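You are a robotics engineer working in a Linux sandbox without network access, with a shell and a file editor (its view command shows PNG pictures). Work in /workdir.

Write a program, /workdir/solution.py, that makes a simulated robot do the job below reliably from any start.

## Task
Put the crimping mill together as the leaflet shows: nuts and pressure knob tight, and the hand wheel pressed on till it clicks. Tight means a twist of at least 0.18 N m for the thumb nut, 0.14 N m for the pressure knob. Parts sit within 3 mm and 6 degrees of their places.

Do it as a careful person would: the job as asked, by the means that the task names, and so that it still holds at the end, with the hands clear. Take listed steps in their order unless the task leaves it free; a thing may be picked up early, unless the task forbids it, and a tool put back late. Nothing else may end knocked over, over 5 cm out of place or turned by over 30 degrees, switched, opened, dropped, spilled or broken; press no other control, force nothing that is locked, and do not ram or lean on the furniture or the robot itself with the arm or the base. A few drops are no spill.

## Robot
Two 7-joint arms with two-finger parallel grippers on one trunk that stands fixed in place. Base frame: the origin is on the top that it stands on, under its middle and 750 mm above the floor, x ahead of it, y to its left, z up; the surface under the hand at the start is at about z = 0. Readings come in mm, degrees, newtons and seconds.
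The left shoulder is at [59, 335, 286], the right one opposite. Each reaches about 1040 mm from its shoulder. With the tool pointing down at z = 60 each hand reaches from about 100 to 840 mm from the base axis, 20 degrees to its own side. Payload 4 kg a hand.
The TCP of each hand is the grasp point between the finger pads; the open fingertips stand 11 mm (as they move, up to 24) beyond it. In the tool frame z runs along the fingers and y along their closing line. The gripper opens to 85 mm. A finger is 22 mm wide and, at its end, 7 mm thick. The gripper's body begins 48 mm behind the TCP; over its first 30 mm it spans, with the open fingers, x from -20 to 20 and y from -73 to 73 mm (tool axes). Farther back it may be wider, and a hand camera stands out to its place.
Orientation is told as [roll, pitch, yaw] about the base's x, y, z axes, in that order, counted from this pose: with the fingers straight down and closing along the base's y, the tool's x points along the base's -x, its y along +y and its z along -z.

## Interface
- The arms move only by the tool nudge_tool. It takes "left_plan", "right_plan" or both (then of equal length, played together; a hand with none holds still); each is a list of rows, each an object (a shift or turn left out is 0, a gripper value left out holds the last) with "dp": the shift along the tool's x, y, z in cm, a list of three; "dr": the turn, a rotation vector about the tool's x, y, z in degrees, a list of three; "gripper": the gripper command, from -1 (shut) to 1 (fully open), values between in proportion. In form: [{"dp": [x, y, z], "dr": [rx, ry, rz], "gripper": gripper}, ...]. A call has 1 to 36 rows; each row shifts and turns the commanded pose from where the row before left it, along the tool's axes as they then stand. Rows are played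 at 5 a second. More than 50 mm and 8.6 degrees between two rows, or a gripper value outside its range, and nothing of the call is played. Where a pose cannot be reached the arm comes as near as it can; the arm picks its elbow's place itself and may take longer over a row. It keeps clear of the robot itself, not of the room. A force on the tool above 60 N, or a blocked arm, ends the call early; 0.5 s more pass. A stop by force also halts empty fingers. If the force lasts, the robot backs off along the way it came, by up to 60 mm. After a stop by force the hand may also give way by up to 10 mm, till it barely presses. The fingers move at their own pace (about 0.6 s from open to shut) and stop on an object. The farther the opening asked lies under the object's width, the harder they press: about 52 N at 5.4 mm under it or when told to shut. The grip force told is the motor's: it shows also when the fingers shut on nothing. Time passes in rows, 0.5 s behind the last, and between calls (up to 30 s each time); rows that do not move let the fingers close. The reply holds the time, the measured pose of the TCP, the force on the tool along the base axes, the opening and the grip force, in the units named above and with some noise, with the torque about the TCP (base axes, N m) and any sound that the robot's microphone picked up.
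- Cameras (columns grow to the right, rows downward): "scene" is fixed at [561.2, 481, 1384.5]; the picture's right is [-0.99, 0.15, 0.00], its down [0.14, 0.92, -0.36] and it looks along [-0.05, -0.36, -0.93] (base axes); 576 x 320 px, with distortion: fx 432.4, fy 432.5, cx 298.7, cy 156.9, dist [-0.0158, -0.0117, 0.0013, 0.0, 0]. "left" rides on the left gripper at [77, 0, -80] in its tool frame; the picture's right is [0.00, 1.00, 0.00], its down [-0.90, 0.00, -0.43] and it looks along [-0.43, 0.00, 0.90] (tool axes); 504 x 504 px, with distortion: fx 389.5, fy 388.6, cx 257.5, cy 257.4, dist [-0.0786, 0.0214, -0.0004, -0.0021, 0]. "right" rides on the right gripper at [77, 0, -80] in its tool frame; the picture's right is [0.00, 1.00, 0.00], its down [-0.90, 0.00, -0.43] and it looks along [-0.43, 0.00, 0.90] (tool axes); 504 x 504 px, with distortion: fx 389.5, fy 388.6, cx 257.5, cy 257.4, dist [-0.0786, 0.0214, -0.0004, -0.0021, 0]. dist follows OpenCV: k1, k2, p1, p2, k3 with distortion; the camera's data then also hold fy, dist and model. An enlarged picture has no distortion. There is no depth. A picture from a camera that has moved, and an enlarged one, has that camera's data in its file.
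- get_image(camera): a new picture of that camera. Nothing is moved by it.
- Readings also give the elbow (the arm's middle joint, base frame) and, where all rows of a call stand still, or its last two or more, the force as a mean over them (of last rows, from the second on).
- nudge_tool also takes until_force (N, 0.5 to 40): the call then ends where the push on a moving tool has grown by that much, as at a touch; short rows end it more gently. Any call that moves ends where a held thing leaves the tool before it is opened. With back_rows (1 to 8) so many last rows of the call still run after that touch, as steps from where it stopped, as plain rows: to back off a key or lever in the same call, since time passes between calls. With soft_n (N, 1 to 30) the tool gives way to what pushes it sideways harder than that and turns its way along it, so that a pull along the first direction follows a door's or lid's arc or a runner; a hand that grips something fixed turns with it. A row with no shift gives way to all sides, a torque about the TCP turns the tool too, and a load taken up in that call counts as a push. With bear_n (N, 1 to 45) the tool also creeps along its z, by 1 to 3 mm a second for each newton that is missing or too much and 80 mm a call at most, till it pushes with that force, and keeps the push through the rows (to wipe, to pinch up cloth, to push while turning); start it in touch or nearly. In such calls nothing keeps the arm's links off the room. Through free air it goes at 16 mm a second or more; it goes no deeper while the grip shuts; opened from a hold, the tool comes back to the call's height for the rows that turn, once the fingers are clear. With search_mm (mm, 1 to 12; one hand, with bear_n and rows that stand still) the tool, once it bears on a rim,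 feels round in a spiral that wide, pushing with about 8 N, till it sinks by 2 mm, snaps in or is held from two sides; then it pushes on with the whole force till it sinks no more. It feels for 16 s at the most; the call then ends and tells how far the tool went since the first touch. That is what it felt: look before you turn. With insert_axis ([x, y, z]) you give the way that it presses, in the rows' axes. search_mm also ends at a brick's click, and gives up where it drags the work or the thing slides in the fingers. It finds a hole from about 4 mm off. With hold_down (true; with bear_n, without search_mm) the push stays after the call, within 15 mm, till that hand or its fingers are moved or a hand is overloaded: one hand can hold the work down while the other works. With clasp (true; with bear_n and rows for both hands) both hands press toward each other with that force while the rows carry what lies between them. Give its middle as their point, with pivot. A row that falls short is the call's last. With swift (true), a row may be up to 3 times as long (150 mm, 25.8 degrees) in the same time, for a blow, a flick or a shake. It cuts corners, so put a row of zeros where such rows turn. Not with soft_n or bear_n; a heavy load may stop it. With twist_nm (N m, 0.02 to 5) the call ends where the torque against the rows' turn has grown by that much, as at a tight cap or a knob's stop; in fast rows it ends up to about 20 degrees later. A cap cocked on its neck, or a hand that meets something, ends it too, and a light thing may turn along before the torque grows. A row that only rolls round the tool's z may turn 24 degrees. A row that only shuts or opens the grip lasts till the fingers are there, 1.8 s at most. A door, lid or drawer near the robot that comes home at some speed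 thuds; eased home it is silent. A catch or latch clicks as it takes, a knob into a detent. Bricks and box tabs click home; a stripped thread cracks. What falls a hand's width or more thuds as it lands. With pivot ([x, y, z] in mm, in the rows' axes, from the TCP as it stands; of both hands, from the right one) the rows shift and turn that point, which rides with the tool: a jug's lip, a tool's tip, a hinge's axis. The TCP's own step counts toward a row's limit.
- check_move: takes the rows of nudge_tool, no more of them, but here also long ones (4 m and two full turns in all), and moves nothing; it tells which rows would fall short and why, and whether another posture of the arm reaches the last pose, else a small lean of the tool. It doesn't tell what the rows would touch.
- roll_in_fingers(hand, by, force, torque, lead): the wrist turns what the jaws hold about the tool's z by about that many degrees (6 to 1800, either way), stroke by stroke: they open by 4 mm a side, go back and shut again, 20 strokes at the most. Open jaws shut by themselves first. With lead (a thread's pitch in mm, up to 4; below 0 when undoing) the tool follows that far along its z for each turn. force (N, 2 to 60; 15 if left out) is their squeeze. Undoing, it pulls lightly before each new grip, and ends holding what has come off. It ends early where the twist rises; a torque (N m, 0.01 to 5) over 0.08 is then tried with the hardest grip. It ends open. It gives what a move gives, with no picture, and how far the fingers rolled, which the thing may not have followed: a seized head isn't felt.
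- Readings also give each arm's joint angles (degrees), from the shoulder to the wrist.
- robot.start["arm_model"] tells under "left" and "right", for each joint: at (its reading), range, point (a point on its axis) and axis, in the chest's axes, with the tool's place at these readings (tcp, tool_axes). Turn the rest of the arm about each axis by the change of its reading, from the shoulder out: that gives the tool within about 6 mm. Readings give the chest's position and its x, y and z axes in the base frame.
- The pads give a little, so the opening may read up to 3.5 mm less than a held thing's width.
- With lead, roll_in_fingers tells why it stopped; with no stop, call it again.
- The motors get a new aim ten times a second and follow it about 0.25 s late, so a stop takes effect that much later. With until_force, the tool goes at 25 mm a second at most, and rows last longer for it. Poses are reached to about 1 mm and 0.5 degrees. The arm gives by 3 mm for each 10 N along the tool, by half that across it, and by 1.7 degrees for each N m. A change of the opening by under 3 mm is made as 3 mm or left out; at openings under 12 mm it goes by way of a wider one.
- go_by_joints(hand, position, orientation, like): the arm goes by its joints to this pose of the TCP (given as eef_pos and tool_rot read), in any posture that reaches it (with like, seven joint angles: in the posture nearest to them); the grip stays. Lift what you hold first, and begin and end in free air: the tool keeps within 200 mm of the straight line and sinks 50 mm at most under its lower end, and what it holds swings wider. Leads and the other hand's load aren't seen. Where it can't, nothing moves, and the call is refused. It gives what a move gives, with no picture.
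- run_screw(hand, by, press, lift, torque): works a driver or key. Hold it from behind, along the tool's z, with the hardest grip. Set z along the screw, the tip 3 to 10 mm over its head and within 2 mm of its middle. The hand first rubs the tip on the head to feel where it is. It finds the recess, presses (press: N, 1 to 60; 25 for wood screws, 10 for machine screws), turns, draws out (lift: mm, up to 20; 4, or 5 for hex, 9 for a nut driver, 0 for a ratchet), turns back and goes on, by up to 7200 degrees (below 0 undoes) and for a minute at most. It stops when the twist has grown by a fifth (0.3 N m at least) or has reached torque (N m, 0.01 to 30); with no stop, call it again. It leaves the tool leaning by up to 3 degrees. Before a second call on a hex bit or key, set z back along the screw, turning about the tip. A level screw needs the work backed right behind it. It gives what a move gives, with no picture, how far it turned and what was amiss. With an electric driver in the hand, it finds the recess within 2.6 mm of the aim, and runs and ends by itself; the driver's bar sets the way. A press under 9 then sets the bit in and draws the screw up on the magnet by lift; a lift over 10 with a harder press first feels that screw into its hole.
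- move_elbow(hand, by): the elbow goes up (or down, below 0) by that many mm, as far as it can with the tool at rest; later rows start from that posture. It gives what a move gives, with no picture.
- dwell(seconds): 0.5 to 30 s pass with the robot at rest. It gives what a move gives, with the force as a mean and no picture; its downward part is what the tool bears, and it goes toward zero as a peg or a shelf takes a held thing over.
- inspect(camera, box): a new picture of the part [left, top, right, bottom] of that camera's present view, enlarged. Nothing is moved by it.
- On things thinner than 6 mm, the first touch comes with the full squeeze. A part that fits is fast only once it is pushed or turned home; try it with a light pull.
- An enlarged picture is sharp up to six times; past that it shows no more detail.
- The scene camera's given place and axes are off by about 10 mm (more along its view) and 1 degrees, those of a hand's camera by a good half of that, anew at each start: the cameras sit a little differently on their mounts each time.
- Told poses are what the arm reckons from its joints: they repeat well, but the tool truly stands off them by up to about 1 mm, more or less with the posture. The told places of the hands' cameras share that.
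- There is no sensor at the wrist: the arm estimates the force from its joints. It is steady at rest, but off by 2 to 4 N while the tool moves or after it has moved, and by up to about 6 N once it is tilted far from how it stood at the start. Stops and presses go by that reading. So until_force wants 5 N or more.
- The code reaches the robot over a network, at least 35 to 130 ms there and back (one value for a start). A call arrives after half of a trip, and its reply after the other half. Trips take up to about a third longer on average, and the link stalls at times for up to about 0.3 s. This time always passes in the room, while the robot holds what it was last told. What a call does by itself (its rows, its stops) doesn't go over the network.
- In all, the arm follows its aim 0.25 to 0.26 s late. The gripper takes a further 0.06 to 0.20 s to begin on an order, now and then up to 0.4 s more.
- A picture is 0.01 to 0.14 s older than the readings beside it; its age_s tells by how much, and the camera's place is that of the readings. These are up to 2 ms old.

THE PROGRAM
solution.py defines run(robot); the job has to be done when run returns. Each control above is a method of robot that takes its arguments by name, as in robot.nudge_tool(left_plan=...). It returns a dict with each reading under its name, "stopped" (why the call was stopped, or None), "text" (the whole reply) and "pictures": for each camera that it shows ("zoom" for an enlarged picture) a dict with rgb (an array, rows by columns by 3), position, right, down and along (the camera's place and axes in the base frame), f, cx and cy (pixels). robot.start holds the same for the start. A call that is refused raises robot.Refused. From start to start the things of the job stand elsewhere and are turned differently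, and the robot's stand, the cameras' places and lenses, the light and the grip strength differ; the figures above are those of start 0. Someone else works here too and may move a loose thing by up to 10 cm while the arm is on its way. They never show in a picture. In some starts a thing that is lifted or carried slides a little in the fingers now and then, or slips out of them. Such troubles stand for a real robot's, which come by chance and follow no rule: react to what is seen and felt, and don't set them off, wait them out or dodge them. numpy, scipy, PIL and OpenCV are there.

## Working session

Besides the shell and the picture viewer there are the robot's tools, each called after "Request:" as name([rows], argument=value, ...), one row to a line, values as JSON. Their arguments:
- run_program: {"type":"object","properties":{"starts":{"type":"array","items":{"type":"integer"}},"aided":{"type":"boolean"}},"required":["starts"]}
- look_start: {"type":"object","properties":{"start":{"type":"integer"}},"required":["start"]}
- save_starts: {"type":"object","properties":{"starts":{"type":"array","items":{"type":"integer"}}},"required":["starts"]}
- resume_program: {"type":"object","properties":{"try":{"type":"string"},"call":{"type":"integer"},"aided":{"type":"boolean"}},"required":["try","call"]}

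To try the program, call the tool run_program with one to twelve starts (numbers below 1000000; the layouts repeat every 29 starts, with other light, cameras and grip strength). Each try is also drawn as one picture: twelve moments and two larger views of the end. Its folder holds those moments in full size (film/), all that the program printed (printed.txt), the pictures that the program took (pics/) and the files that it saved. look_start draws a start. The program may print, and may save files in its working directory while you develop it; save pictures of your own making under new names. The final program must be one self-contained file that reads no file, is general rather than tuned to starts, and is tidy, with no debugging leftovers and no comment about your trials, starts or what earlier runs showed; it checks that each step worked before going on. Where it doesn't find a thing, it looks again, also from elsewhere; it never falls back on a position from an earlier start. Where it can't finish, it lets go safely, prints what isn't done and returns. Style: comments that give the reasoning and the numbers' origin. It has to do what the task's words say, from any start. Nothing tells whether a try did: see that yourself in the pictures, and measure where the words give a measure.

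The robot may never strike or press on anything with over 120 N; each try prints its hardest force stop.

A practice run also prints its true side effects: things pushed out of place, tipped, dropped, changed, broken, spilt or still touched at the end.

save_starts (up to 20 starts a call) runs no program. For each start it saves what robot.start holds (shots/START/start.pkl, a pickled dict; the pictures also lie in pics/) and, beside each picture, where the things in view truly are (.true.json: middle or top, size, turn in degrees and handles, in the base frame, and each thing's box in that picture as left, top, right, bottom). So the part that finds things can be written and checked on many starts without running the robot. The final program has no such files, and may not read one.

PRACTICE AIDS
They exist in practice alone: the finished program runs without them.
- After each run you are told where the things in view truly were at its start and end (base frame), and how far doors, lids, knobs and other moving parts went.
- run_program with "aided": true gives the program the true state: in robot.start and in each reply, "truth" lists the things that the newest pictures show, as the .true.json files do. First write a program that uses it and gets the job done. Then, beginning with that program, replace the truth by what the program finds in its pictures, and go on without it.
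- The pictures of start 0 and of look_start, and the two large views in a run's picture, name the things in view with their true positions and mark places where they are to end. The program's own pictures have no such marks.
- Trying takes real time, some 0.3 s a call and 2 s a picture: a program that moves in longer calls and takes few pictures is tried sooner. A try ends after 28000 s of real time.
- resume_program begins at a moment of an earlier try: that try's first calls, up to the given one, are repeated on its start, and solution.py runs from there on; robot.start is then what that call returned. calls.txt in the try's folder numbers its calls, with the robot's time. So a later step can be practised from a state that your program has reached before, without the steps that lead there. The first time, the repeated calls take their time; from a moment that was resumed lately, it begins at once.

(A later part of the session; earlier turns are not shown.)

```bash
cd /workdir/dev; cat m2_fit.py m3_arm.py
```

```text
# ---------------------------------------------------------------- matching shapes to pictures
class View:
    """An undistorted picture, the pose of its camera (x right, y down, z along) and what blocks its sight."""

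    def __init__(self, rgb, focal, centre, camera, blockers=()):
        self.rgb, self.focal, self.centre = rgb, focal, np.array(centre, float)
        self.camera, self.blockers = camera, list(blockers)
        self.size = np.array(rgb.shape[1::-1])
        # The root lifts the edges within black parts to the strength of those within pale ones.
        self.levels = [cv2.GaussianBlur(16 * np.sqrt(rgb.astype(np.float32) + 10), (0, 0), 0.9)]

    def white(self):
        """The colour of the table: that of the brighter ones among the pixels that have little colour."""
        pixels = self.rgb[::4, ::4].reshape(-1, 3).astype(np.float32)
        order = np.argsort(pixels.min(1) - 0.5 * np.ptp(pixels, axis=1))
        return np.median(pixels[order[-len(order) // 5:]], axis=0) + 1

    def level(self, n):
        while len(self.levels) <= n:
            self.levels.append(cv2.GaussianBlur(self.levels[-1], (0, 0), 0.8 * 2 ** (len(self.levels) - 1) * 1.7))
        return self.levels[n]

    def project(self, points):
        local = carry(inverse(self.camera), points)
        return self.focal * local[..., :2] / np.maximum(local[..., 2:], 1.0) + self.centre

    def ray(self, pixels):
        pixels = np.asarray(pixels, float)
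        local = np.concatenate([(pixels - self.centre) / self.focal, np.ones(pixels.shape[:-1] + (1,))], -1)
        return local @ self.camera[:3, :3].T

    def on_plane(self, pixels, height):
        ray, eye = self.ray(pixels), self.camera[:3, 3]
        return eye + ray * (height - eye[2]) / np.minimum(ray[..., 2:], -1e-3)

    def scale_at(self, point):
        """Pixels for each mm at this point."""
        return self.focal / max(carry(inverse(self.camera), point)[2], 1.0)

    def shows(self, points, others=(), border=4):
        pixels = self.project(points)
        seen = ((pixels > border) & (pixels < self.size - border)).all(1)
        for shape, pose in [*self.blockers, *others]:
            back = inverse(pose)
            seen[seen] = shape.entry(carry(back, self.camera[:3, 3]), carry(back, points[seen]), 0.4) >= 1
        return seen

    def uncovered(self, others):
        """A mask that is 0 where the hand or one of the others shows."""
        mask = np.ones(self.rgb.shape[:2], np.uint8)
        for shape, pose in [*self.blockers, *others]:
            for corners in shape.corners:
                cv2.fillConvexPoly(mask, cv2.convexHull(np.rint(self.project(carry(pose, corners))).astype(np.int32)), 0)
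        return mask

    def edges_of(self, shape, pose, others=()):
        """The shape's edge points that this view shows (own axes) and the edges' normals in the picture."""
        points, tangents = shape.edges_from(carry(inverse(pose), self.camera[:3, 3]))
        seen = self.shows(carry(pose, points), others)
        points, tangents = points[seen], tangents[seen]
        along = unit(self.project(carry(pose, points + 0.1 * tangents)) - self.project(carry(pose, points)))
        return points, np.c_[-along[:, 1], along[:, 0]]

    def steps_across(self, pixels, normals, reach):
        """The four strongest steps in colour within reach px across each edge point: (offsets, strengths)."""
        level = int(np.clip(np.log2(reach / 6), 0, 3))
        stride, count = 2.0 ** level, int(np.ceil(reach / 2 ** level)) + 2
        offsets = np.arange(-count, count + 1) * stride
        line = pixels[:, None] + offsets[None, :, None] * normals[:, None]
        along = np.c_[normals[:, 1], -normals[:, 0]][:, None] * stride
        profile = sum(cv2.remap(self.level(level), (line + k * along).astype(np.float32), None, cv2.INTER_LINEAR,
                                borderMode=cv2.BORDER_REPLICATE) for k in (-1.5, 0, 1.5)) / 3
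        slope = np.linalg.norm(profile[:, 2:] - profile[:, :-2], axis=2) / 2
        before, here, after = slope[:, :-2], slope[:, 1:-1], slope[:, 2:]
        strength = np.where((here >= before) & (here > after), here, 0)
        place = offsets[2:-2] + stride * np.clip((after - before) / (2 * (2 * here - before - after) + 1e-6), -1, 1)
        best = np.argsort(-strength, axis=1)[:, :4]
        return np.take_along_axis(place, best, 1), np.take_along_axis(strength, best, 1)


FAINT, PLAIN = 1.2, 6.0     # slopes of the lifted picture: what grain gives, and what a plain edge gives at least


class Fit:
    """A pose that was matched; support is the share of the edges in view that lie on a step in colour.

    In it, edges count less than by their number where many run the same way.
    """

    def __init__(self, pose, support=0.0, count=0, information=None):
        self.pose, self.support, self.count, self.information = pose, support, count, information


def fit_edges(shape, pose, views, reach, spread, others=(), expected=None):
    """Moves the shape till its edges lie on the pictures' edges, from within reach mm.

    spread is how far the pose may well lie from the expected one: mm and degrees, in that pose's axes,
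    or a 6 x 6 information matrix. A seventh unknown lets the shape swell or shrink by some 0.2 mm, as rounded
    edges and glare make it seem to; else that would pass for a change of its distance.
    """
    expected = pose if expected is None else expected
    prior = np.eye(7) / 0.2 ** 2
    prior[:6, :6] = spread if np.ndim(spread) == 2 else np.diag(1 / np.square(np.array(spread, float)))
    scales = [view.scale_at(pose[:3, 3]) for view in views]
    reaches = [reach]
    while reaches[-1] * max(scales) > 3:
        reaches.append(reaches[-1] / 2)
    swell = 0.0
    for reach in reaches + reaches[-1:]:
        found = []
        for view, scale in zip(views, scales):
            points, normals = view.edges_of(shape, pose, others)
            if len(points):
                outward = (points - shape.middle) / shape.radius
                pixels, window = view.project(carry(pose, points + swell * outward)), max(reach * scale, 2.5)
                found.append((view, points, outward, normals, pixels, window, *view.steps_across(pixels, normals, window)))
        if not found:
            return Fit(pose)
        for _ in range(3):
            information, pull, agreeing, shares = np.zeros((7, 7)), np.zeros(7), [], []
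            for view, points, outward, normals, pixels, window, places, strengths in found:
                to_camera = inverse(view.camera) @ pose
                local = carry(to_camera, points + swell * outward)
                now = view.focal * local[:, :2] / local[:, 2:] + view.centre
                misses = places - ((now - pixels) * normals).sum(1)[:, None]
                # Steps beyond the plain strength count a little more, so that an outline wins over its shadow.
                sure = np.clip((strengths - FAINT) / (PLAIN - FAINT), 0, 1)
                liking = sure * np.maximum(strengths / PLAIN, 1) ** 0.3 * np.exp(-2 * (misses / window) ** 2)
                pick = np.arange(len(points)), liking.argmax(1)
                miss = misses[pick]
                weight = sure[pick] / (1 + (miss / (0.3 * window)) ** 2) ** 2
                # Neighbouring points share their errors, so each counts as if it were 0.5 windows off.
                weight /= (0.5 * window) ** 2
                push = np.c_[normals, -(normals * local[:, :2]).sum(1) / local[:, 2]] * view.focal / local[:, 2:]
                push = push @ to_camera[:3, :3]
                slopes = np.c_[push, np.cross(points, push) * np.pi / 180, (push * outward).sum(1)]
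                information += slopes.T @ (slopes * weight[:, None])
                pull += slopes.T @ (weight * miss)
                allowed = max(1.2, 0.2 * view.focal / local[:, 2].mean())
                agreeing.append((np.sqrt(sure) * (np.abs(misses) < allowed)).max(1))
                ways = np.rint(np.arctan2(*normals.T) * 6 / np.pi).astype(int) % 6
                shares.append(np.maximum(np.bincount(ways)[ways], 12) ** -0.5)
            step = np.linalg.solve(information + prior, pull - prior @ np.r_[twist_of(inverse(expected) @ pose), swell])
            pose, swell = pose @ small_move(step[:6]), swell + step[6]
    agreeing = np.concatenate(agreeing)
    return Fit(pose, np.average(agreeing, weights=np.concatenate(shares)), len(agreeing), information[:6, :6])


def settle(shape, pose, views, reach, spread, others=(), expected=None):
    """fit_edges, begun again from beside its result while that helps, since edges side by side pass for one another."""
    expected = pose if expected is None else expected
    best = fit_edges(shape, pose, views, reach, spread, others, expected)
    while best.support < 0.8:
        tries = [fit_edges(shape, best.pose @ shift(0.75 * reach * side * axis), views, reach, spread, others, expected)
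                 for axis in np.eye(3) for side in SIDES]
        better = max(tries, key=lambda fit: fit.support)
        if better.support < best.support + 0.02:
            break
        best = better
    return best


# ---------------------------------------------------------------- the arms
UPPER_ARM, FOREARM, WRIST = 421.0, 314.4, 309.5     # from the arm model; WRIST is from the wrist's middle to the TCP
FINGERS_DOWN = turn(EY, 180)
NOMINAL_MOUNT = shift(77, 0, -79.7) @ turn(EZ, 90) @ turn(EX, -25.49)
ROW_TURN = 7.8      # degrees; a row may turn 8.6, and the first one also makes up for the arm's lag


class Trouble(Exception):
    """A step did not work; the text tells what was seen or felt."""


class Link:
    """The robot and its latest readings."""

    def __init__(self, robot):
        self.robot, self.readings = robot, dict(robot.start)

    def call(self, control, **arguments):
        try:
            reply = getattr(self.robot, control)(**arguments)
        except self.robot.Refused as refusal:
            raise Trouble(f"{control} was refused: {refusal}") from refusal
        self.readings.update(reply)
        return reply


def wrist_of(poses):
    return poses[..., :3, 3] - WRIST * poses[..., :3, 2]


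def dot(a, b):
    return (a * b).sum(-1)


def wrist_roll(poses, forearms):
    """The angle of the last joint: that of the tool's -y from the wrist's bending axis."""
    z, back = poses[..., :3, 2], -poses[..., :3, 1]
    hinge = unit(np.cross(forearms, z))
    return np.degrees(np.arctan2(dot(np.cross(hinge, back), z), dot(hinge, back)))


def beyond(value, easy, most):
    """A cost that is 0 as far as easy, 2 at most, and endless past it."""
    share = (value - easy) / (most - easy)
    return np.where(share > 1, np.inf, 2 * np.maximum(share, 0) ** 2)


class Hand:
    """One arm with its gripper and its camera."""

    def __init__(self, link, side):
        self.link, self.side, self.outward = link, side, 1 if side == "left" else -1
        points = link.readings["arm_model"][side]["point"]
        self.shoulder = np.add(link.readings["chest position"], (*points[0][:2], points[1][2]))
        self.lens = link.readings["pictures"][side]
        self.mount = np.eye(4)      # by which the camera sits off its told pose
        self.offset = np.zeros(3)   # from the told TCP to the one that follows from the camera's steadier pose
        self.aim = self.pose        # the commanded pose, from which the rows count
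        self.load, self.load_pose = None, None      # the thing in the fingers and its pose in the tool's axes
        # At rest the hand stands beside its own shoulder, clear of all that the other one does.
        self.rest = shift(self.shoulder + (210, 250 * self.outward, 60)) @ turn(EZ, 180 + 50 * self.outward) @ FINGERS_DOWN

    def reading(self, name):
        return np.array(self.link.readings[f"{self.side}_{name}"], float)

    @property
    def pose(self):
        pose = shift(self.reading("eef_pos") + self.offset)
        pose[:3, :3] = Rotation.from_euler("xyz", self.reading("tool_rot"), degrees=True).as_matrix()
        return pose @ FINGERS_DOWN

    @property
    def opening(self):
        return float(self.reading("width"))

    def outline(self):
        """Points all over the hand and what it holds, in the tool's axes."""
        points = hand_shape(round(self.opening)).skin
        return np.vstack([points, carry(self.load_pose, self.load.kind.shape.skin)]) if self.load else points

    # -------- reach
    def forearms(self, wrists):
        """The forearm's direction for each place of the wrist, with the elbow on top."""
        line = wrists - self.shoulder
        length = np.clip(np.linalg.norm(line, axis=-1, keepdims=True), 200, UPPER_ARM + FOREARM - 1)
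        ahead = unit(line)
        along = (UPPER_ARM ** 2 - FOREARM ** 2 + length ** 2) / (2 * length)
        return unit((length - along) * ahead - np.sqrt(UPPER_ARM ** 2 - along ** 2) * unit(EZ - ahead[..., 2:] * ahead))

    def strain(self, poses):
        """What it costs to hold each pose; endless where a joint is at its end or the other arm is too near."""
        wrists = wrist_of(poses)
        forearms, z = self.forearms(wrists), poses[..., :3, 2]
        length = np.linalg.norm(wrists - self.shoulder, axis=-1)
        bend = np.degrees(np.arccos(np.clip(dot(forearms, z), -1, 1)))
        elbow_axis = unit(np.cross(EZ, wrists - self.shoulder))
        twist = np.degrees(np.arccos(np.clip(dot(unit(np.cross(forearms, z)), elbow_axis), -1, 1)))
        across = -np.minimum(self.outward * wrists[..., 1], self.outward * poses[..., 1, 3])
        # The elbow's range leaves 245 to 735 mm; the wrist bends by 117 degrees and rolls by 175. A straight wrist
        # is kept away from, since the joints before and behind it then spin.
        return (beyond(length, 670, 728) + beyond(-length, -320, -262) + beyond(bend, 95, 112) + beyond(-bend, -30, -12)
                + beyond(twist, 70, 115) + beyond(np.abs(wrist_roll(poses, forearms)), 125, 166)
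                + beyond(across, 150, 340))

    def way_to(self, goal, relief):
        """Poses from here to the goal, over all that stands between; the wrist rolls the way that its stop leaves open."""
        start = self.aim
        share = np.linspace(0, 1, 81)[:, None]
        wrists = wrist_of(start) + share * (wrist_of(goal) - wrist_of(start))
        line = wrists - self.shoulder
        least = min(290, *np.linalg.norm(line[[0, -1]], axis=1))
        flat = np.maximum(np.linalg.norm(line[:, :2], axis=1), np.sqrt(np.maximum(least ** 2 - line[:, 2] ** 2, 0)))
        wrists[:, :2] = self.shoulder[:2] + unit(line[:, :2]) * flat[:, None]
        z = unit(start[:3, 2] + share * (goal[:3, 2] - start[:3, 2]))
        forearms = self.forearms(wrists)
        true_roll = wrist_roll(start, unit(wrist_of(start) - self.reading("elbow")))
        first = true_roll + wrap(wrist_roll(start, forearms[0]) - true_roll)
        rolls = first + share[:, 0] * (wrist_roll(goal, forearms[-1]) - first)
        poses = np.array([upright(np.cross(axis, forearm), axis, wrist + WRIST * axis) @ turn(EZ, roll)
                          for wrist, axis, forearm, roll in zip(wrists, z, forearms, rolls)])
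        outline = self.outline()
        heights = poses[:, 2, 3] + [max(0, relief.lift(carry(pose, outline), 12) + 12) for pose in poses]
        for _ in range(400):    # pulls the way tight over what it has to clear
            heights[1:-1] = np.maximum(heights[1:-1], (heights[:-2] + heights[2:]) / 2)
        poses[:, 2, 3] = heights
        kept = [poses[0]]
        for pose, following in zip(poses[1:], poses[2:]):
            distance, angle = apart(kept[-1], following)
            if distance > 35 or angle > ROW_TURN:
                kept.append(pose)
        way = [start]
        for pose in (*kept, poses[-1], goal):
            if max(apart(way[-1], pose)) > 0.01:
                way += steps_between(way[-1], pose, 36)
        return way[1:]

    # -------- motion
    def nudge(self, rows, **options):
        return self.link.call("nudge_tool", **{f"{self.side}_plan": rows}, **options)

    def follow(self, poses, **options):
        """Goes through the poses; returns why the robot stopped, or None."""
        for first in range(0, len(poses), 35):
            part = poses[first:first + 35]
            twists = [twist_of(inverse(a) @ b) for a, b in zip([self.aim, *part], part)]
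            reply = self.nudge([{"dp": (t[:3] / 10).tolist(), "dr": t[3:].tolist()} for t in twists] + [{}], **options)
            # The joints stick anywhere within half a mm of their aim, so only what lasts of a miss is made up for.
            distance, angle = apart(part[-1], self.pose)
            trusted = distance < 1.5 and angle < 1 and not reply["stopped"]
            self.aim = part[-1] @ small_move(twist_of(inverse(part[-1]) @ self.pose) / 4) if trusted else self.pose
            if reply["stopped"]:
                return reply["stopped"]
        return None

    def glide(self, goal, stride=20.0, **options):
        """Goes straight to the goal in rows of stride mm at most; returns why the robot stopped, or None."""
        return self.follow(steps_between(self.aim, goal, stride), **options)

    def travel(self, goal, relief):
        """Goes to the goal through free air."""
        for _ in range(3):
            stopped = self.follow(self.way_to(goal, relief))
            if stopped:
                raise Trouble(f"the {self.side} hand was stopped on its way: {stopped}")
            distance, angle = apart(self.pose, goal)
            if distance < 3 and angle < 1.5:
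                return
            self.raise_elbow()
        raise Trouble(f"the {self.side} hand stays {distance:.0f} mm and {angle:.0f} degrees short of its goal")

    def raise_elbow(self):
        self.link.call("move_elbow", hand=self.side, by=300)
        self.aim = self.pose

    def open_to(self, opening):
        self.nudge([{"gripper": float(np.clip(opening / 42.5 - 1, -1, 1))}])

    # -------- sight
    def look(self, point=None, field=None):
        """A picture of all that the camera sees, or enlarged on a field (mm) round a point."""
        size = np.array(self.lens["rgb"].shape[1::-1])
        middle, half = size / 2, size / 2
        if point is not None:
            local = carry(inverse(self.pose @ NOMINAL_MOUNT @ self.mount), point)
            slope = local[:2] / max(local[2], 1)
            bent = 1 + self.lens["dist"][0] * min(slope @ slope, 1)
            half = np.clip(self.lens["f"] * field / 2 / max(local[2], 1), size / 12, size / 2)
            middle = np.clip((self.lens["cx"], self.lens["cy"]) + self.lens["f"] * slope * bent, half, size - half)
        return self.picture(np.r_[middle - half, middle + half])

    def panorama(self):
        """All that the camera sees at twice the sharpness, joined from four enlarged quarters."""
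        size = np.array(self.lens["rgb"].shape[1::-1])
        tiles = [self.picture(np.r_[corner, corner + 0.54 * size]) for corner in 0.46 * size * np.array(list(np.ndindex(2, 2)))]
        focal, whole = 2 * self.lens["f"], tuple(2 * size + 40)
        centre, total, weights = np.array(whole) / 2, 0.0, 1e-6
        for tile in tiles:
            scale = focal / tile.focal
            move = np.c_[scale * np.eye(2), centre - scale * tile.centre]
            fade = np.outer(*(np.minimum(np.arange(n), np.arange(n)[::-1]) for n in tile.size[::-1])).astype(np.float32)
            weight = cv2.warpAffine(fade, move, whole)[..., None] + 1e-3 * cv2.warpAffine(
                np.ones_like(fade), move, whole, borderValue=1e-2)[..., None]
            total += weight * cv2.warpAffine(tile.rgb, move, whole, borderMode=cv2.BORDER_REPLICATE)
            weights += weight
        view = View(np.rint(total / weights).astype(np.uint8), focal, centre, tiles[0].camera, tiles[0].blockers)
        view.told = tiles[0].told
        return view

    def picture(self, box):
        picture = self.link.call("inspect", camera=self.side, box=[int(round(v)) for v in box])["pictures"]["zoom"]
        told = upright(picture["down"], picture["along"], picture["position"])
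        tool = told @ inverse(NOMINAL_MOUNT)
        change = tool[:3, 3] - self.pose[:3, 3]
        self.offset, self.aim = self.offset + change, shift(change) @ self.aim
        view = View(picture["rgb"], picture["f"], (picture["cx"], picture["cy"]), told @ self.mount,
                    [(hand_shape(round(self.opening), False), tool)])
        view.told, view.tool = told, tool
        return view


def steps_between(start, goal, stride):
    twist = twist_of(inverse(start) @ goal)
    count = int(np.ceil(max(np.linalg.norm(twist[:3]) / stride, np.linalg.norm(twist[3:]) / ROW_TURN, 1e-6)))
    return [start @ small_move(twist * (n + 1) / count) for n in range(count)]
```

```bash
cd /workdir/dev; cat m4_plan.py m5_find.py
```

```text
# ---------------------------------------------------------------- planning grips
class Relief:
    """The height of all that stands on the table, in cells of 1 mm."""

    CORNER, SIZE = np.array([-200, -950]), np.array([1400, 1900])

    def __init__(self, things, ground):
        heights = np.full(self.SIZE, ground, np.float32)
        for thing in things:
            (x, y), patch = relief_patch(thing.kind.shape, tuple(thing.pose.round(4).ravel()))
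            part = heights[x:x + patch.shape[0], y:y + patch.shape[1]]
            np.maximum(part, patch, out=part)
        self.grown = {0: heights}

    @classmethod
    def cells(cls, points):
        return np.clip(np.rint(points[..., :2]).astype(int) - cls.CORNER, 0, cls.SIZE - 1)

    def heights(self, points, room=0):
        """The greatest height within room mm of each point."""
        if room not in self.grown:
            self.grown[room] = cv2.dilate(self.grown[0], cv2.getStructuringElement(cv2.MORPH_ELLIPSE, (2 * room + 1,) * 2))
        return self.grown[room][tuple(self.cells(points).T)]

    def lift(self, points, room=0):
        """How far the points have to rise to be clear of everything within room mm; below 0 where they are."""
        return float((self.heights(points, room) - points[:, 2]).max())


@functools.lru_cache(64)
def relief_patch(shape, pose):
    """The heights of a shape at a pose (16 numbers), found by rays from far above, and the first cell of them."""
    pose, far = np.reshape(pose, (4, 4)), 1e6
    cells = Relief.cells(carry(pose, shape.skin))
    low, high = np.maximum(cells.min(0) - 2, 0), np.minimum(cells.max(0) + 3, Relief.SIZE)
    x, y = np.mgrid[low[0]:high[0], low[1]:high[1]]
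    feet, back = np.c_[np.c_[x.ravel(), y.ravel()] + Relief.CORNER, np.zeros(x.size)], inverse(pose)
    entry = shape.entry(carry(back, (*pose[:2, 3], far)), carry(back, feet), 0.0)
    return low, (far * (1 - entry)).reshape(x.shape).astype(np.float32)


APPROACH_SLACK, RELEASE_SLACK = 9, 4    # by how much the fingers stand wider than the part, before and after the grip
TIP_GAP = 0.8                           # between the finger tips and what lies under them
STEEPEST = 56                           # degrees of tilt; beyond, the gripper's body comes down on the table
LEAST_HOLD = 0.2


@functools.cache
def finger_sweep(width, slack):
    """Points all over the hand, both shut on this width and opened by the slack."""
    return np.vstack([hand_shape(round(width + slack)).skin, hand_shape(round(width), False).skin])


def tilt_of(poses):
    return np.degrees(np.arccos(np.clip(-poses[..., 2, 2], -1, 1)))


def drawn_back(tool, relief, points, spare=0.0):
    """The tool's pose, slid up between its pads till the points are clear but for spare mm; None if they never are."""
    up = unit(EZ - tool[2, 1] * tool[:3, 1])
    for _ in range(3):
        lift = relief.lift(carry(tool, points)) + TIP_GAP - spare
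        if lift < 0.05:
            return tool
        tool = shift(up * lift / up[2]) @ tool
    return None


def cramped(tool, relief, points):
    """A cost for what stands within 4 mm beside the hand."""
    return min(1.5, 0.3 * max(0.0, relief.lift(carry(tool, points), 4)))


def grips_on(kind, pose, relief):
    """All grips on a part that lies at this pose: (faces, the tool's pose in the part's axes, cost)."""
    grips = []
    for faces in kind.faces:
        if abs((pose @ faces.axes)[2, 1]) > 0.65:
            continue
        points = finger_sweep(faces.width, APPROACH_SLACK)
        for angle, flip in itertools.product(range(0, 360, 10), (0, 180)):
            grip = faces.axes @ turn(EY, angle) @ turn(EZ, flip)
            tilt = tilt_of(pose @ grip)
            if tilt > STEEPEST:
                continue
            bite = carry(inverse(grip), faces.patch)[:, 2].max() + 2.5
            tool = drawn_back(pose @ grip @ shift(0, 0, bite - finger_tip(faces.width)), relief, points)
            if tool is not None and faces.hold(inverse(pose) @ tool) >= LEAST_HOLD:
                grips.append((faces, inverse(pose) @ tool, 0.03 * tilt + cramped(tool, relief, points)))
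    return grips


class Plan:
    """How a part is moved: by which hand and grip, to which pose, and how far short of that it is let go.

    seat is that pose in the frame's axes, or None if the part is only set down to be taken afresh.
    """

    def __init__(self, hand, faces, grip, target, seat, drop, cost):
        self.hand, self.faces, self.grip, self.target = hand, faces, grip, target
        self.seat, self.drop, self.cost = seat, drop, cost


def plans_for(kind, pose, grips, targets, hands, relief):
    """Yields ways to bring a part from its pose to one of the targets (pose, seat), roughly the cheapest first.

    hands holds what each hand costs in itself.
    """
    if not grips or not targets:
        return
    seated = targets[0][1] is not None
    held = np.array([grip for _, grip, _ in grips])
    taken, placed = pose @ held, np.array([target for target, _ in targets])[None] @ held[:, None]
    lean = tilt_of(placed)
    # A thread is turned about the tool's own axis, so nut and knob must be held along theirs.
    steepest = 2 if seated and kind.round_about == 2 else STEEPEST
    fits = np.array([faces.fits or not seated for faces, _, _ in grips])[:, None]
    common = np.array([cost + 4 * (1 - faces.hold(grip)) for faces, grip, cost in grips])[:, None]
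    common = np.where(fits & (lean < steepest), common + 0.05 * lean, np.inf)
    above = shift(0, 0, 20 + kind.entry * seated)
    costs = np.array([common + extra + 0.002 * apart_in_turn(hand.pose, taken)[:, None]
                      + np.maximum(hand.strain(taken), hand.strain(shift(0, 0, 50) @ taken))[:, None]
                      + np.maximum(hand.strain(placed), hand.strain(above @ placed)) for hand, extra in hands.items()])
    for index in np.argsort(costs, axis=None):
        if not np.isfinite(costs.flat[index]):
            return
        h, g, t = np.unravel_index(index, costs.shape)
        (faces, grip, _), (target, seat) = grips[g], targets[t]
        points, allowed = finger_sweep(faces.width, RELEASE_SLACK), kind.drop * seated
        tool = drawn_back(target @ grip, relief, points, allowed)
        if tool is None:
            continue
        shallower = inverse(target) @ tool
        hold = faces.hold(shallower)
        if hold < LEAST_HOLD or relief.lift(carry(pose @ shallower, finger_sweep(faces.width, APPROACH_SLACK))) > 0:
            continue
        drop = float(np.clip(relief.lift(carry(tool, points)) + TIP_GAP, 0, allowed))
        more = 4 * (faces.hold(grip) - hold) + 0.03 * drop + cramped(shift(0, 0, drop) @ tool, relief, points) * (not seated)
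        yield costs.flat[index], Plan(list(hands)[h], faces, shallower, target, seat, drop, costs.flat[index] + more)


def cheapest(plans):
    """The best of plans that come with a rising lower bound of their cost; None if there is none."""
    best = None
    for bound, plan in plans:
        if best and bound >= best.cost:
            break
        if not best or plan.cost < best.cost:
            best = plan
    return best


# ---------------------------------------------------------------- searching pictures
def between(value, low, high, slack):
    """1 from low to high, falling to 0 within the slack."""
    return np.clip(1 + np.minimum(value - low, high - value) / slack, 0, 1)


def likeness(view, rgb, colour):
    """How well pixels of a view fit a colour, 0 to 1."""
    hue, chroma, light = cv2.split(cv2.cvtColor(rgb.astype(np.float32) / view.white, cv2.COLOR_RGB2HSV))
    hues, chromas, lights = COLOURS[colour]
    fits = between(chroma, *chromas, 0.1) * between(light, *lights, 0.12)
    return fits * between(wrap(hue - np.mean(hues)), -np.ptp(hues) / 2, np.ptp(hues) / 2, 8) if hues else fits


# Hue in degrees, saturation and brightness, as measured in pictures that were scaled to make the table white.
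COLOURS = {"crimson": ((332, 350), (0.33, 0.9), (0.2, 2)), "red": ((357, 372), (0.4, 1), (0.3, 2)),
           "brass": ((36, 56), (0.5, 1), (0.15, 2)), "teal": ((175, 195), (0.18, 0.5), (0.4, 2)),
           "blue": ((200, 225), (0.3, 1), (0.1, 2)), "black": (None, (0, 0.3), (0, 0.48)),
           "pale": (None, (0, 0.08), (0.72, 2)), "steel": (None, (0, 0.12), (0.4, 2)),
           "grey": ((200, 260), (0.04, 0.15), (0.55, 0.88))}
DIRECTIONS = 12   # into so many directions the edges are sorted


class Chart:
    """A view redrawn on a level plane: a layer of edges for each direction, and one for each of some colours."""

    def __init__(self, view, centre, half, height, cell, colours, others):
        self.eye, self.height, self.cell = view.camera[:3, 3], height, cell
        self.corner, size = np.array(centre[:2]) - half, int(2 * half / cell) + 1
        x, y = self.corner[:, None, None] + cell * np.mgrid[:size, :size]
        pixels = view.project(np.dstack([x, y, np.full(x.shape, height)])).astype(np.float32)
        coarse = cell * view.scale_at((*centre[:2], height))
        level = int(np.clip(np.log2(coarse * 1.1), 0, 3))
        flat = cv2.remap(view.level(level), pixels, None, cv2.INTER_LINEAR, borderMode=cv2.BORDER_REPLICATE)
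        along_x, along_y = (cv2.Sobel(flat, -1, *order, scale=1 / 8) for order in ((0, 1), (1, 0)))
        doubled = ((along_x + 1j * along_y) ** 2).sum(2)
        strength, across = np.sqrt(np.abs(doubled)).astype(np.float32), np.angle(doubled) / 2
        step = np.dstack([np.sin(across), np.cos(across)]).astype(np.float32)
        grid = np.dstack(np.mgrid[:size, :size][::-1]).astype(np.float32)
        crest = np.all([strength >= 0.9 * cv2.remap(strength, grid + side * step, None, cv2.INTER_LINEAR) for side in SIDES], 0)
        inside = ((pixels > 2) & (pixels < view.size - 2)).all(2)
        sure = np.sqrt(np.clip((strength - FAINT) / (PLAIN - FAINT), 0, 1)) * crest * inside
        layers = []
        for direction in np.arange(DIRECTIONS) * np.pi / DIRECTIONS:
            edges = (sure * np.maximum(np.cos(2 * (across - direction)), 0) ** 3).astype(np.float32)
            layers.append(np.maximum(edges, 0.7 * cv2.dilate(edges, np.ones((3, 3)))))
        rgb = cv2.remap(view.rgb, pixels, None, cv2.INTER_LINEAR)
        free = inside * cv2.remap(view.uncovered(others), pixels, None, cv2.INTER_NEAREST)
        self.layer_of = {colour: DIRECTIONS + n for n, colour in enumerate(colours)}
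        self.layers = (255 * np.array(layers + [likeness(view, rgb, colour) * free for colour in colours])).astype(np.uint8)

    def cells(self, points):
        """Where points of the room show on the chart, in cells."""
        on_plane = self.eye + (points - self.eye) * (self.height - self.eye[2]) / (points[:, 2:] - self.eye[2])
        return (on_plane[:, :2] - self.corner) / self.cell

    def tinted_near(self, place, cells):
        low, high = (np.clip((place - self.corner) / self.cell + side * cells, 0, None).astype(int) for side in SIDES)
        return (self.layers[DIRECTIONS:, low[0]:high[0], low[1]:high[1]] > 128).sum((1, 2)).min() > 20

    def scores(self, kind, pose, reach):
        """How well a thing matches at each shift of up to reach cells from the pose."""
        eye = carry(inverse(pose), self.eye)
        points, tangents, _ = kind.shape.sketch(eye)
        cells = self.cells(carry(pose, points))
        along = self.cells(carry(pose, points + tangents)) - cells
        directions = np.rint(np.arctan2(along[:, 0], -along[:, 1]) * DIRECTIONS / np.pi).astype(int) % DIRECTIONS
        windows = np.lib.stride_tricks.sliding_window_view(self.layers, (2 * reach + 1,) * 2, axis=(1, 2))

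        def mean(layers, cells):
            x, y = np.clip(np.rint(cells).astype(int) - reach, 0, windows.shape[1] - 1).T
            return windows[layers, x, y].sum(0, np.uint16) / (255 * len(cells))

        tints = [mean(self.layer_of[colour], self.cells(carry(pose, patch))) for colour, patch in kind.patches(eye)]
        return mean(directions, cells) * np.prod(0.2 + 0.8 * np.array(tints), axis=0) ** (1 / len(tints))


def search(view, kind, rests, centre, reach, count=1, allowed=None, others=()):
    """The best poses of a thing whose middle lies within reach mm of the centre: [(score, pose)].

    rests are the ways that it may lie, as poses over the origin; each is tried at all headings.
    """
    if not rests:
        return []
    cell = max(1.0, kind.radius / 40)
    height = np.mean([carry(rest, kind.middle)[2] for rest in rests])
    chart = Chart(view, centre, reach + 1.8 * kind.radius + 10, height, cell, {kind.colour, *["black"] * any(kind.black)}, others)
    # A template holds only as far as the parallax of the thing's height stays within a cell or two.
    span = min(reach, 2 * cell * (chart.eye[2] - height) / max(height, 15))
    steps = np.linspace(-1, 1, 2 * int(np.ceil(reach / span)) + 1)[1::2] * reach
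    span = int(np.ceil(reach / len(steps) / cell))
    found = []
    for x, y in itertools.product(centre[0] + steps, centre[1] + steps):
        if not chart.tinted_near((x, y), span + kind.radius / cell):
            continue
        for rest in rests:
            period = kind.period(rest)
            for yaw in np.linspace(0, period, max(1, int(np.radians(period) * kind.radius / (2.5 * cell))), endpoint=False):
                pose = shift(x, y, 0) @ turn(EZ, yaw) @ rest
                if allowed and not allowed(pose):
                    continue
                scores = chart.scores(kind, pose, span)
                best = np.unravel_index(scores.argmax(), scores.shape)
                found.append((scores[best], shift(*(np.array(best) - span) * cell, 0) @ pose))
    kept = []
    for score, pose in sorted(found, key=lambda entry: -entry[0]):
        if all(kind.unlike(pose, other) for _, other in kept):
            kept.append((score, pose))
            if len(kept) == count:
                break
    return kept


def recognise(views, kind, rests, centre, reach, spread, allowed=None, others=()):
    """The best Fit of a large thing near the centre, from the two likeliest poses in the first view."""
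    return max((settle(kind.shape, pose, views, max(3, kind.radius / 20), spread, others)
                for _, pose in search(views[0], kind, rests, centre, reach, 2, allowed, others)),
               key=lambda fit: fit.support, default=Fit(shift(*centre[:2], 0)))


def merit(fit, kind, views, others):
    """How surely a fit shows this kind of thing, 0 to 1: by its edges, its colours and how much of it is in view."""
    tints, in_view = {}, []
    for view in views:
        for colour, patch in kind.patches(carry(inverse(fit.pose), view.camera[:3, 3])):
            points = carry(fit.pose, patch)
            seen = view.shows(points, others)
            in_view += list(seen)
            if seen.any():
                x, y = view.project(points[seen]).astype(int).T
                tints.setdefault(colour, []).extend(likeness(view, view.rgb[y, x][None], colour)[0])
    tint = min((np.mean(shares) for shares in tints.values()), default=0)
    return fit.support * min(1.0, 0.4 + tint) * min(1.0, 0.4 + np.mean(in_view))


def read_part(views, kind, place, floor, others):
    """How a part lies that shows within 8 mm of the place, on a floor of this height: (merit, pose)."""
    resting = [shift(0, 0, floor) @ rest for rest in kind.rests] + kind.stored
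    # A small part may lie tipped on a tray's rim, by up to 30 degrees.
    tipped = [kind.laid(turn(turn(EZ, way)[:3, 0], 24) @ rest, 4) for rest in kind.rests for way in range(0, 360, 45)
              if kind.radius < 25 and kind.round_about is None]
    found = [(0.0, None)]
    for view in views:
        likely = search(view, kind, resting, place, 8, 3, None, others)
        likely += search(view, kind, resting[:1], place, 8, 1, None, others)
        level = [(start, (4, 4, 0.7, 0.7, 0.7, 6), 1.0) for _, start in likely]
        free = [(start, (4, 4, 4, 6, 6, 6), 0.95) for _, start in likely[:2] + search(view, kind, tipped, place, 8, 3, None, others)]
        for start, spread, odds in level + free:
            prior = information_about(inverse(start) @ shift(carry(start, kind.middle)), spread)
            fit = fit_edges(kind.shape, start, views, max(3, kind.radius / 20), prior, others)
            # An underside has fewer edges to miss, so it needs better support to be believed.
            upright_enough = kind.round_about == 0 or max((fit.pose @ twin)[2, 2] for twin in kind.twins) > 0.8
            found.append((merit(fit, kind, views, others) * odds * (1 if upright_enough else 0.92), fit.pose))
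    return max(found, key=lambda entry: entry[0])


def likely_places(views, kind, centre, reach, others):
    """Up to three places within reach mm of the centre where the views seem to show such a part."""
    rests = [shift(0, 0, 3) @ rest for rest in kind.rests] + kind.stored
    found = []
    for view in views:
        starts = []
        for _, pose in search(view, kind, rests, centre, reach, 40, None, others):
            if len(starts) < 6 and all(np.linalg.norm(pose[:3, 3] - other[:3, 3]) > 15 for other in starts):
                starts.append(pose)
        fits = [fit_edges(kind.shape, start, views, max(3, kind.radius / 20), (4, 4, 4, 6, 6, 6), others) for start in starts]
        found += [(merit(fit, kind, views, others), carry(fit.pose, kind.middle)) for fit in fits]
    places = []
    for _, middle in sorted(found, key=lambda entry: -entry[0]):
        if len(places) < 3 and all(np.linalg.norm(middle - place) > 10 for place in places):
            places.append(middle)
    return places


def marks_in(views):
    """The places in the room of the marks that both views show."""
    found = [cv2.SIFT_create(contrastThreshold=0.02).detectAndCompute(cv2.cvtColor(view.rgb, cv2.COLOR_RGB2GRAY), None)
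             for view in views]
    pairs = cv2.BFMatcher(crossCheck=True).match(found[0][1], found[1][1]) if all(len(marks) for marks, _ in found) else []
    if not pairs:
        return np.zeros((0, 3))
    a = unit(views[0].ray([found[0][0][pair.queryIdx].pt for pair in pairs]))
    b = unit(views[1].ray([found[1][0][pair.trainIdx].pt for pair in pairs]))
    base, square = views[1].camera[:3, 3] - views[0].camera[:3, 3], np.cross(a, b)
    points = views[0].camera[:3, 3] + a * (dot(np.cross(base, b), square) / (dot(square, square) + 1e-9))[:, None]
    return points[np.abs(unit(square) @ base) < 3]


def leaflet_in(views):
    """The leaflet's pose from the printed marks that lie in a plane of its lean, or None if they are too few."""
    points = marks_in(views)
    points = points[(points[:, 2] > 8) & (points[:, 2] < TALLEST)]
    most, best = 25, None
    for yaw in range(360):
        local = carry(turn(EZ, -yaw), points)
        foot = local[:, 1] - local[:, 2] / np.tan(np.radians(LEAFLET_LEAN))
        agree = np.abs(foot - foot[:, None]) < 4
        if agree.sum(1).max(initial=0) > most:
            on = agree[agree.sum(1).argmax()]
            most, best = on.sum(), turn(EZ, yaw) @ shift(np.percentile(local[on, 0], (1, 99)).mean(), foot[on].mean(), 0)
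    return best
```

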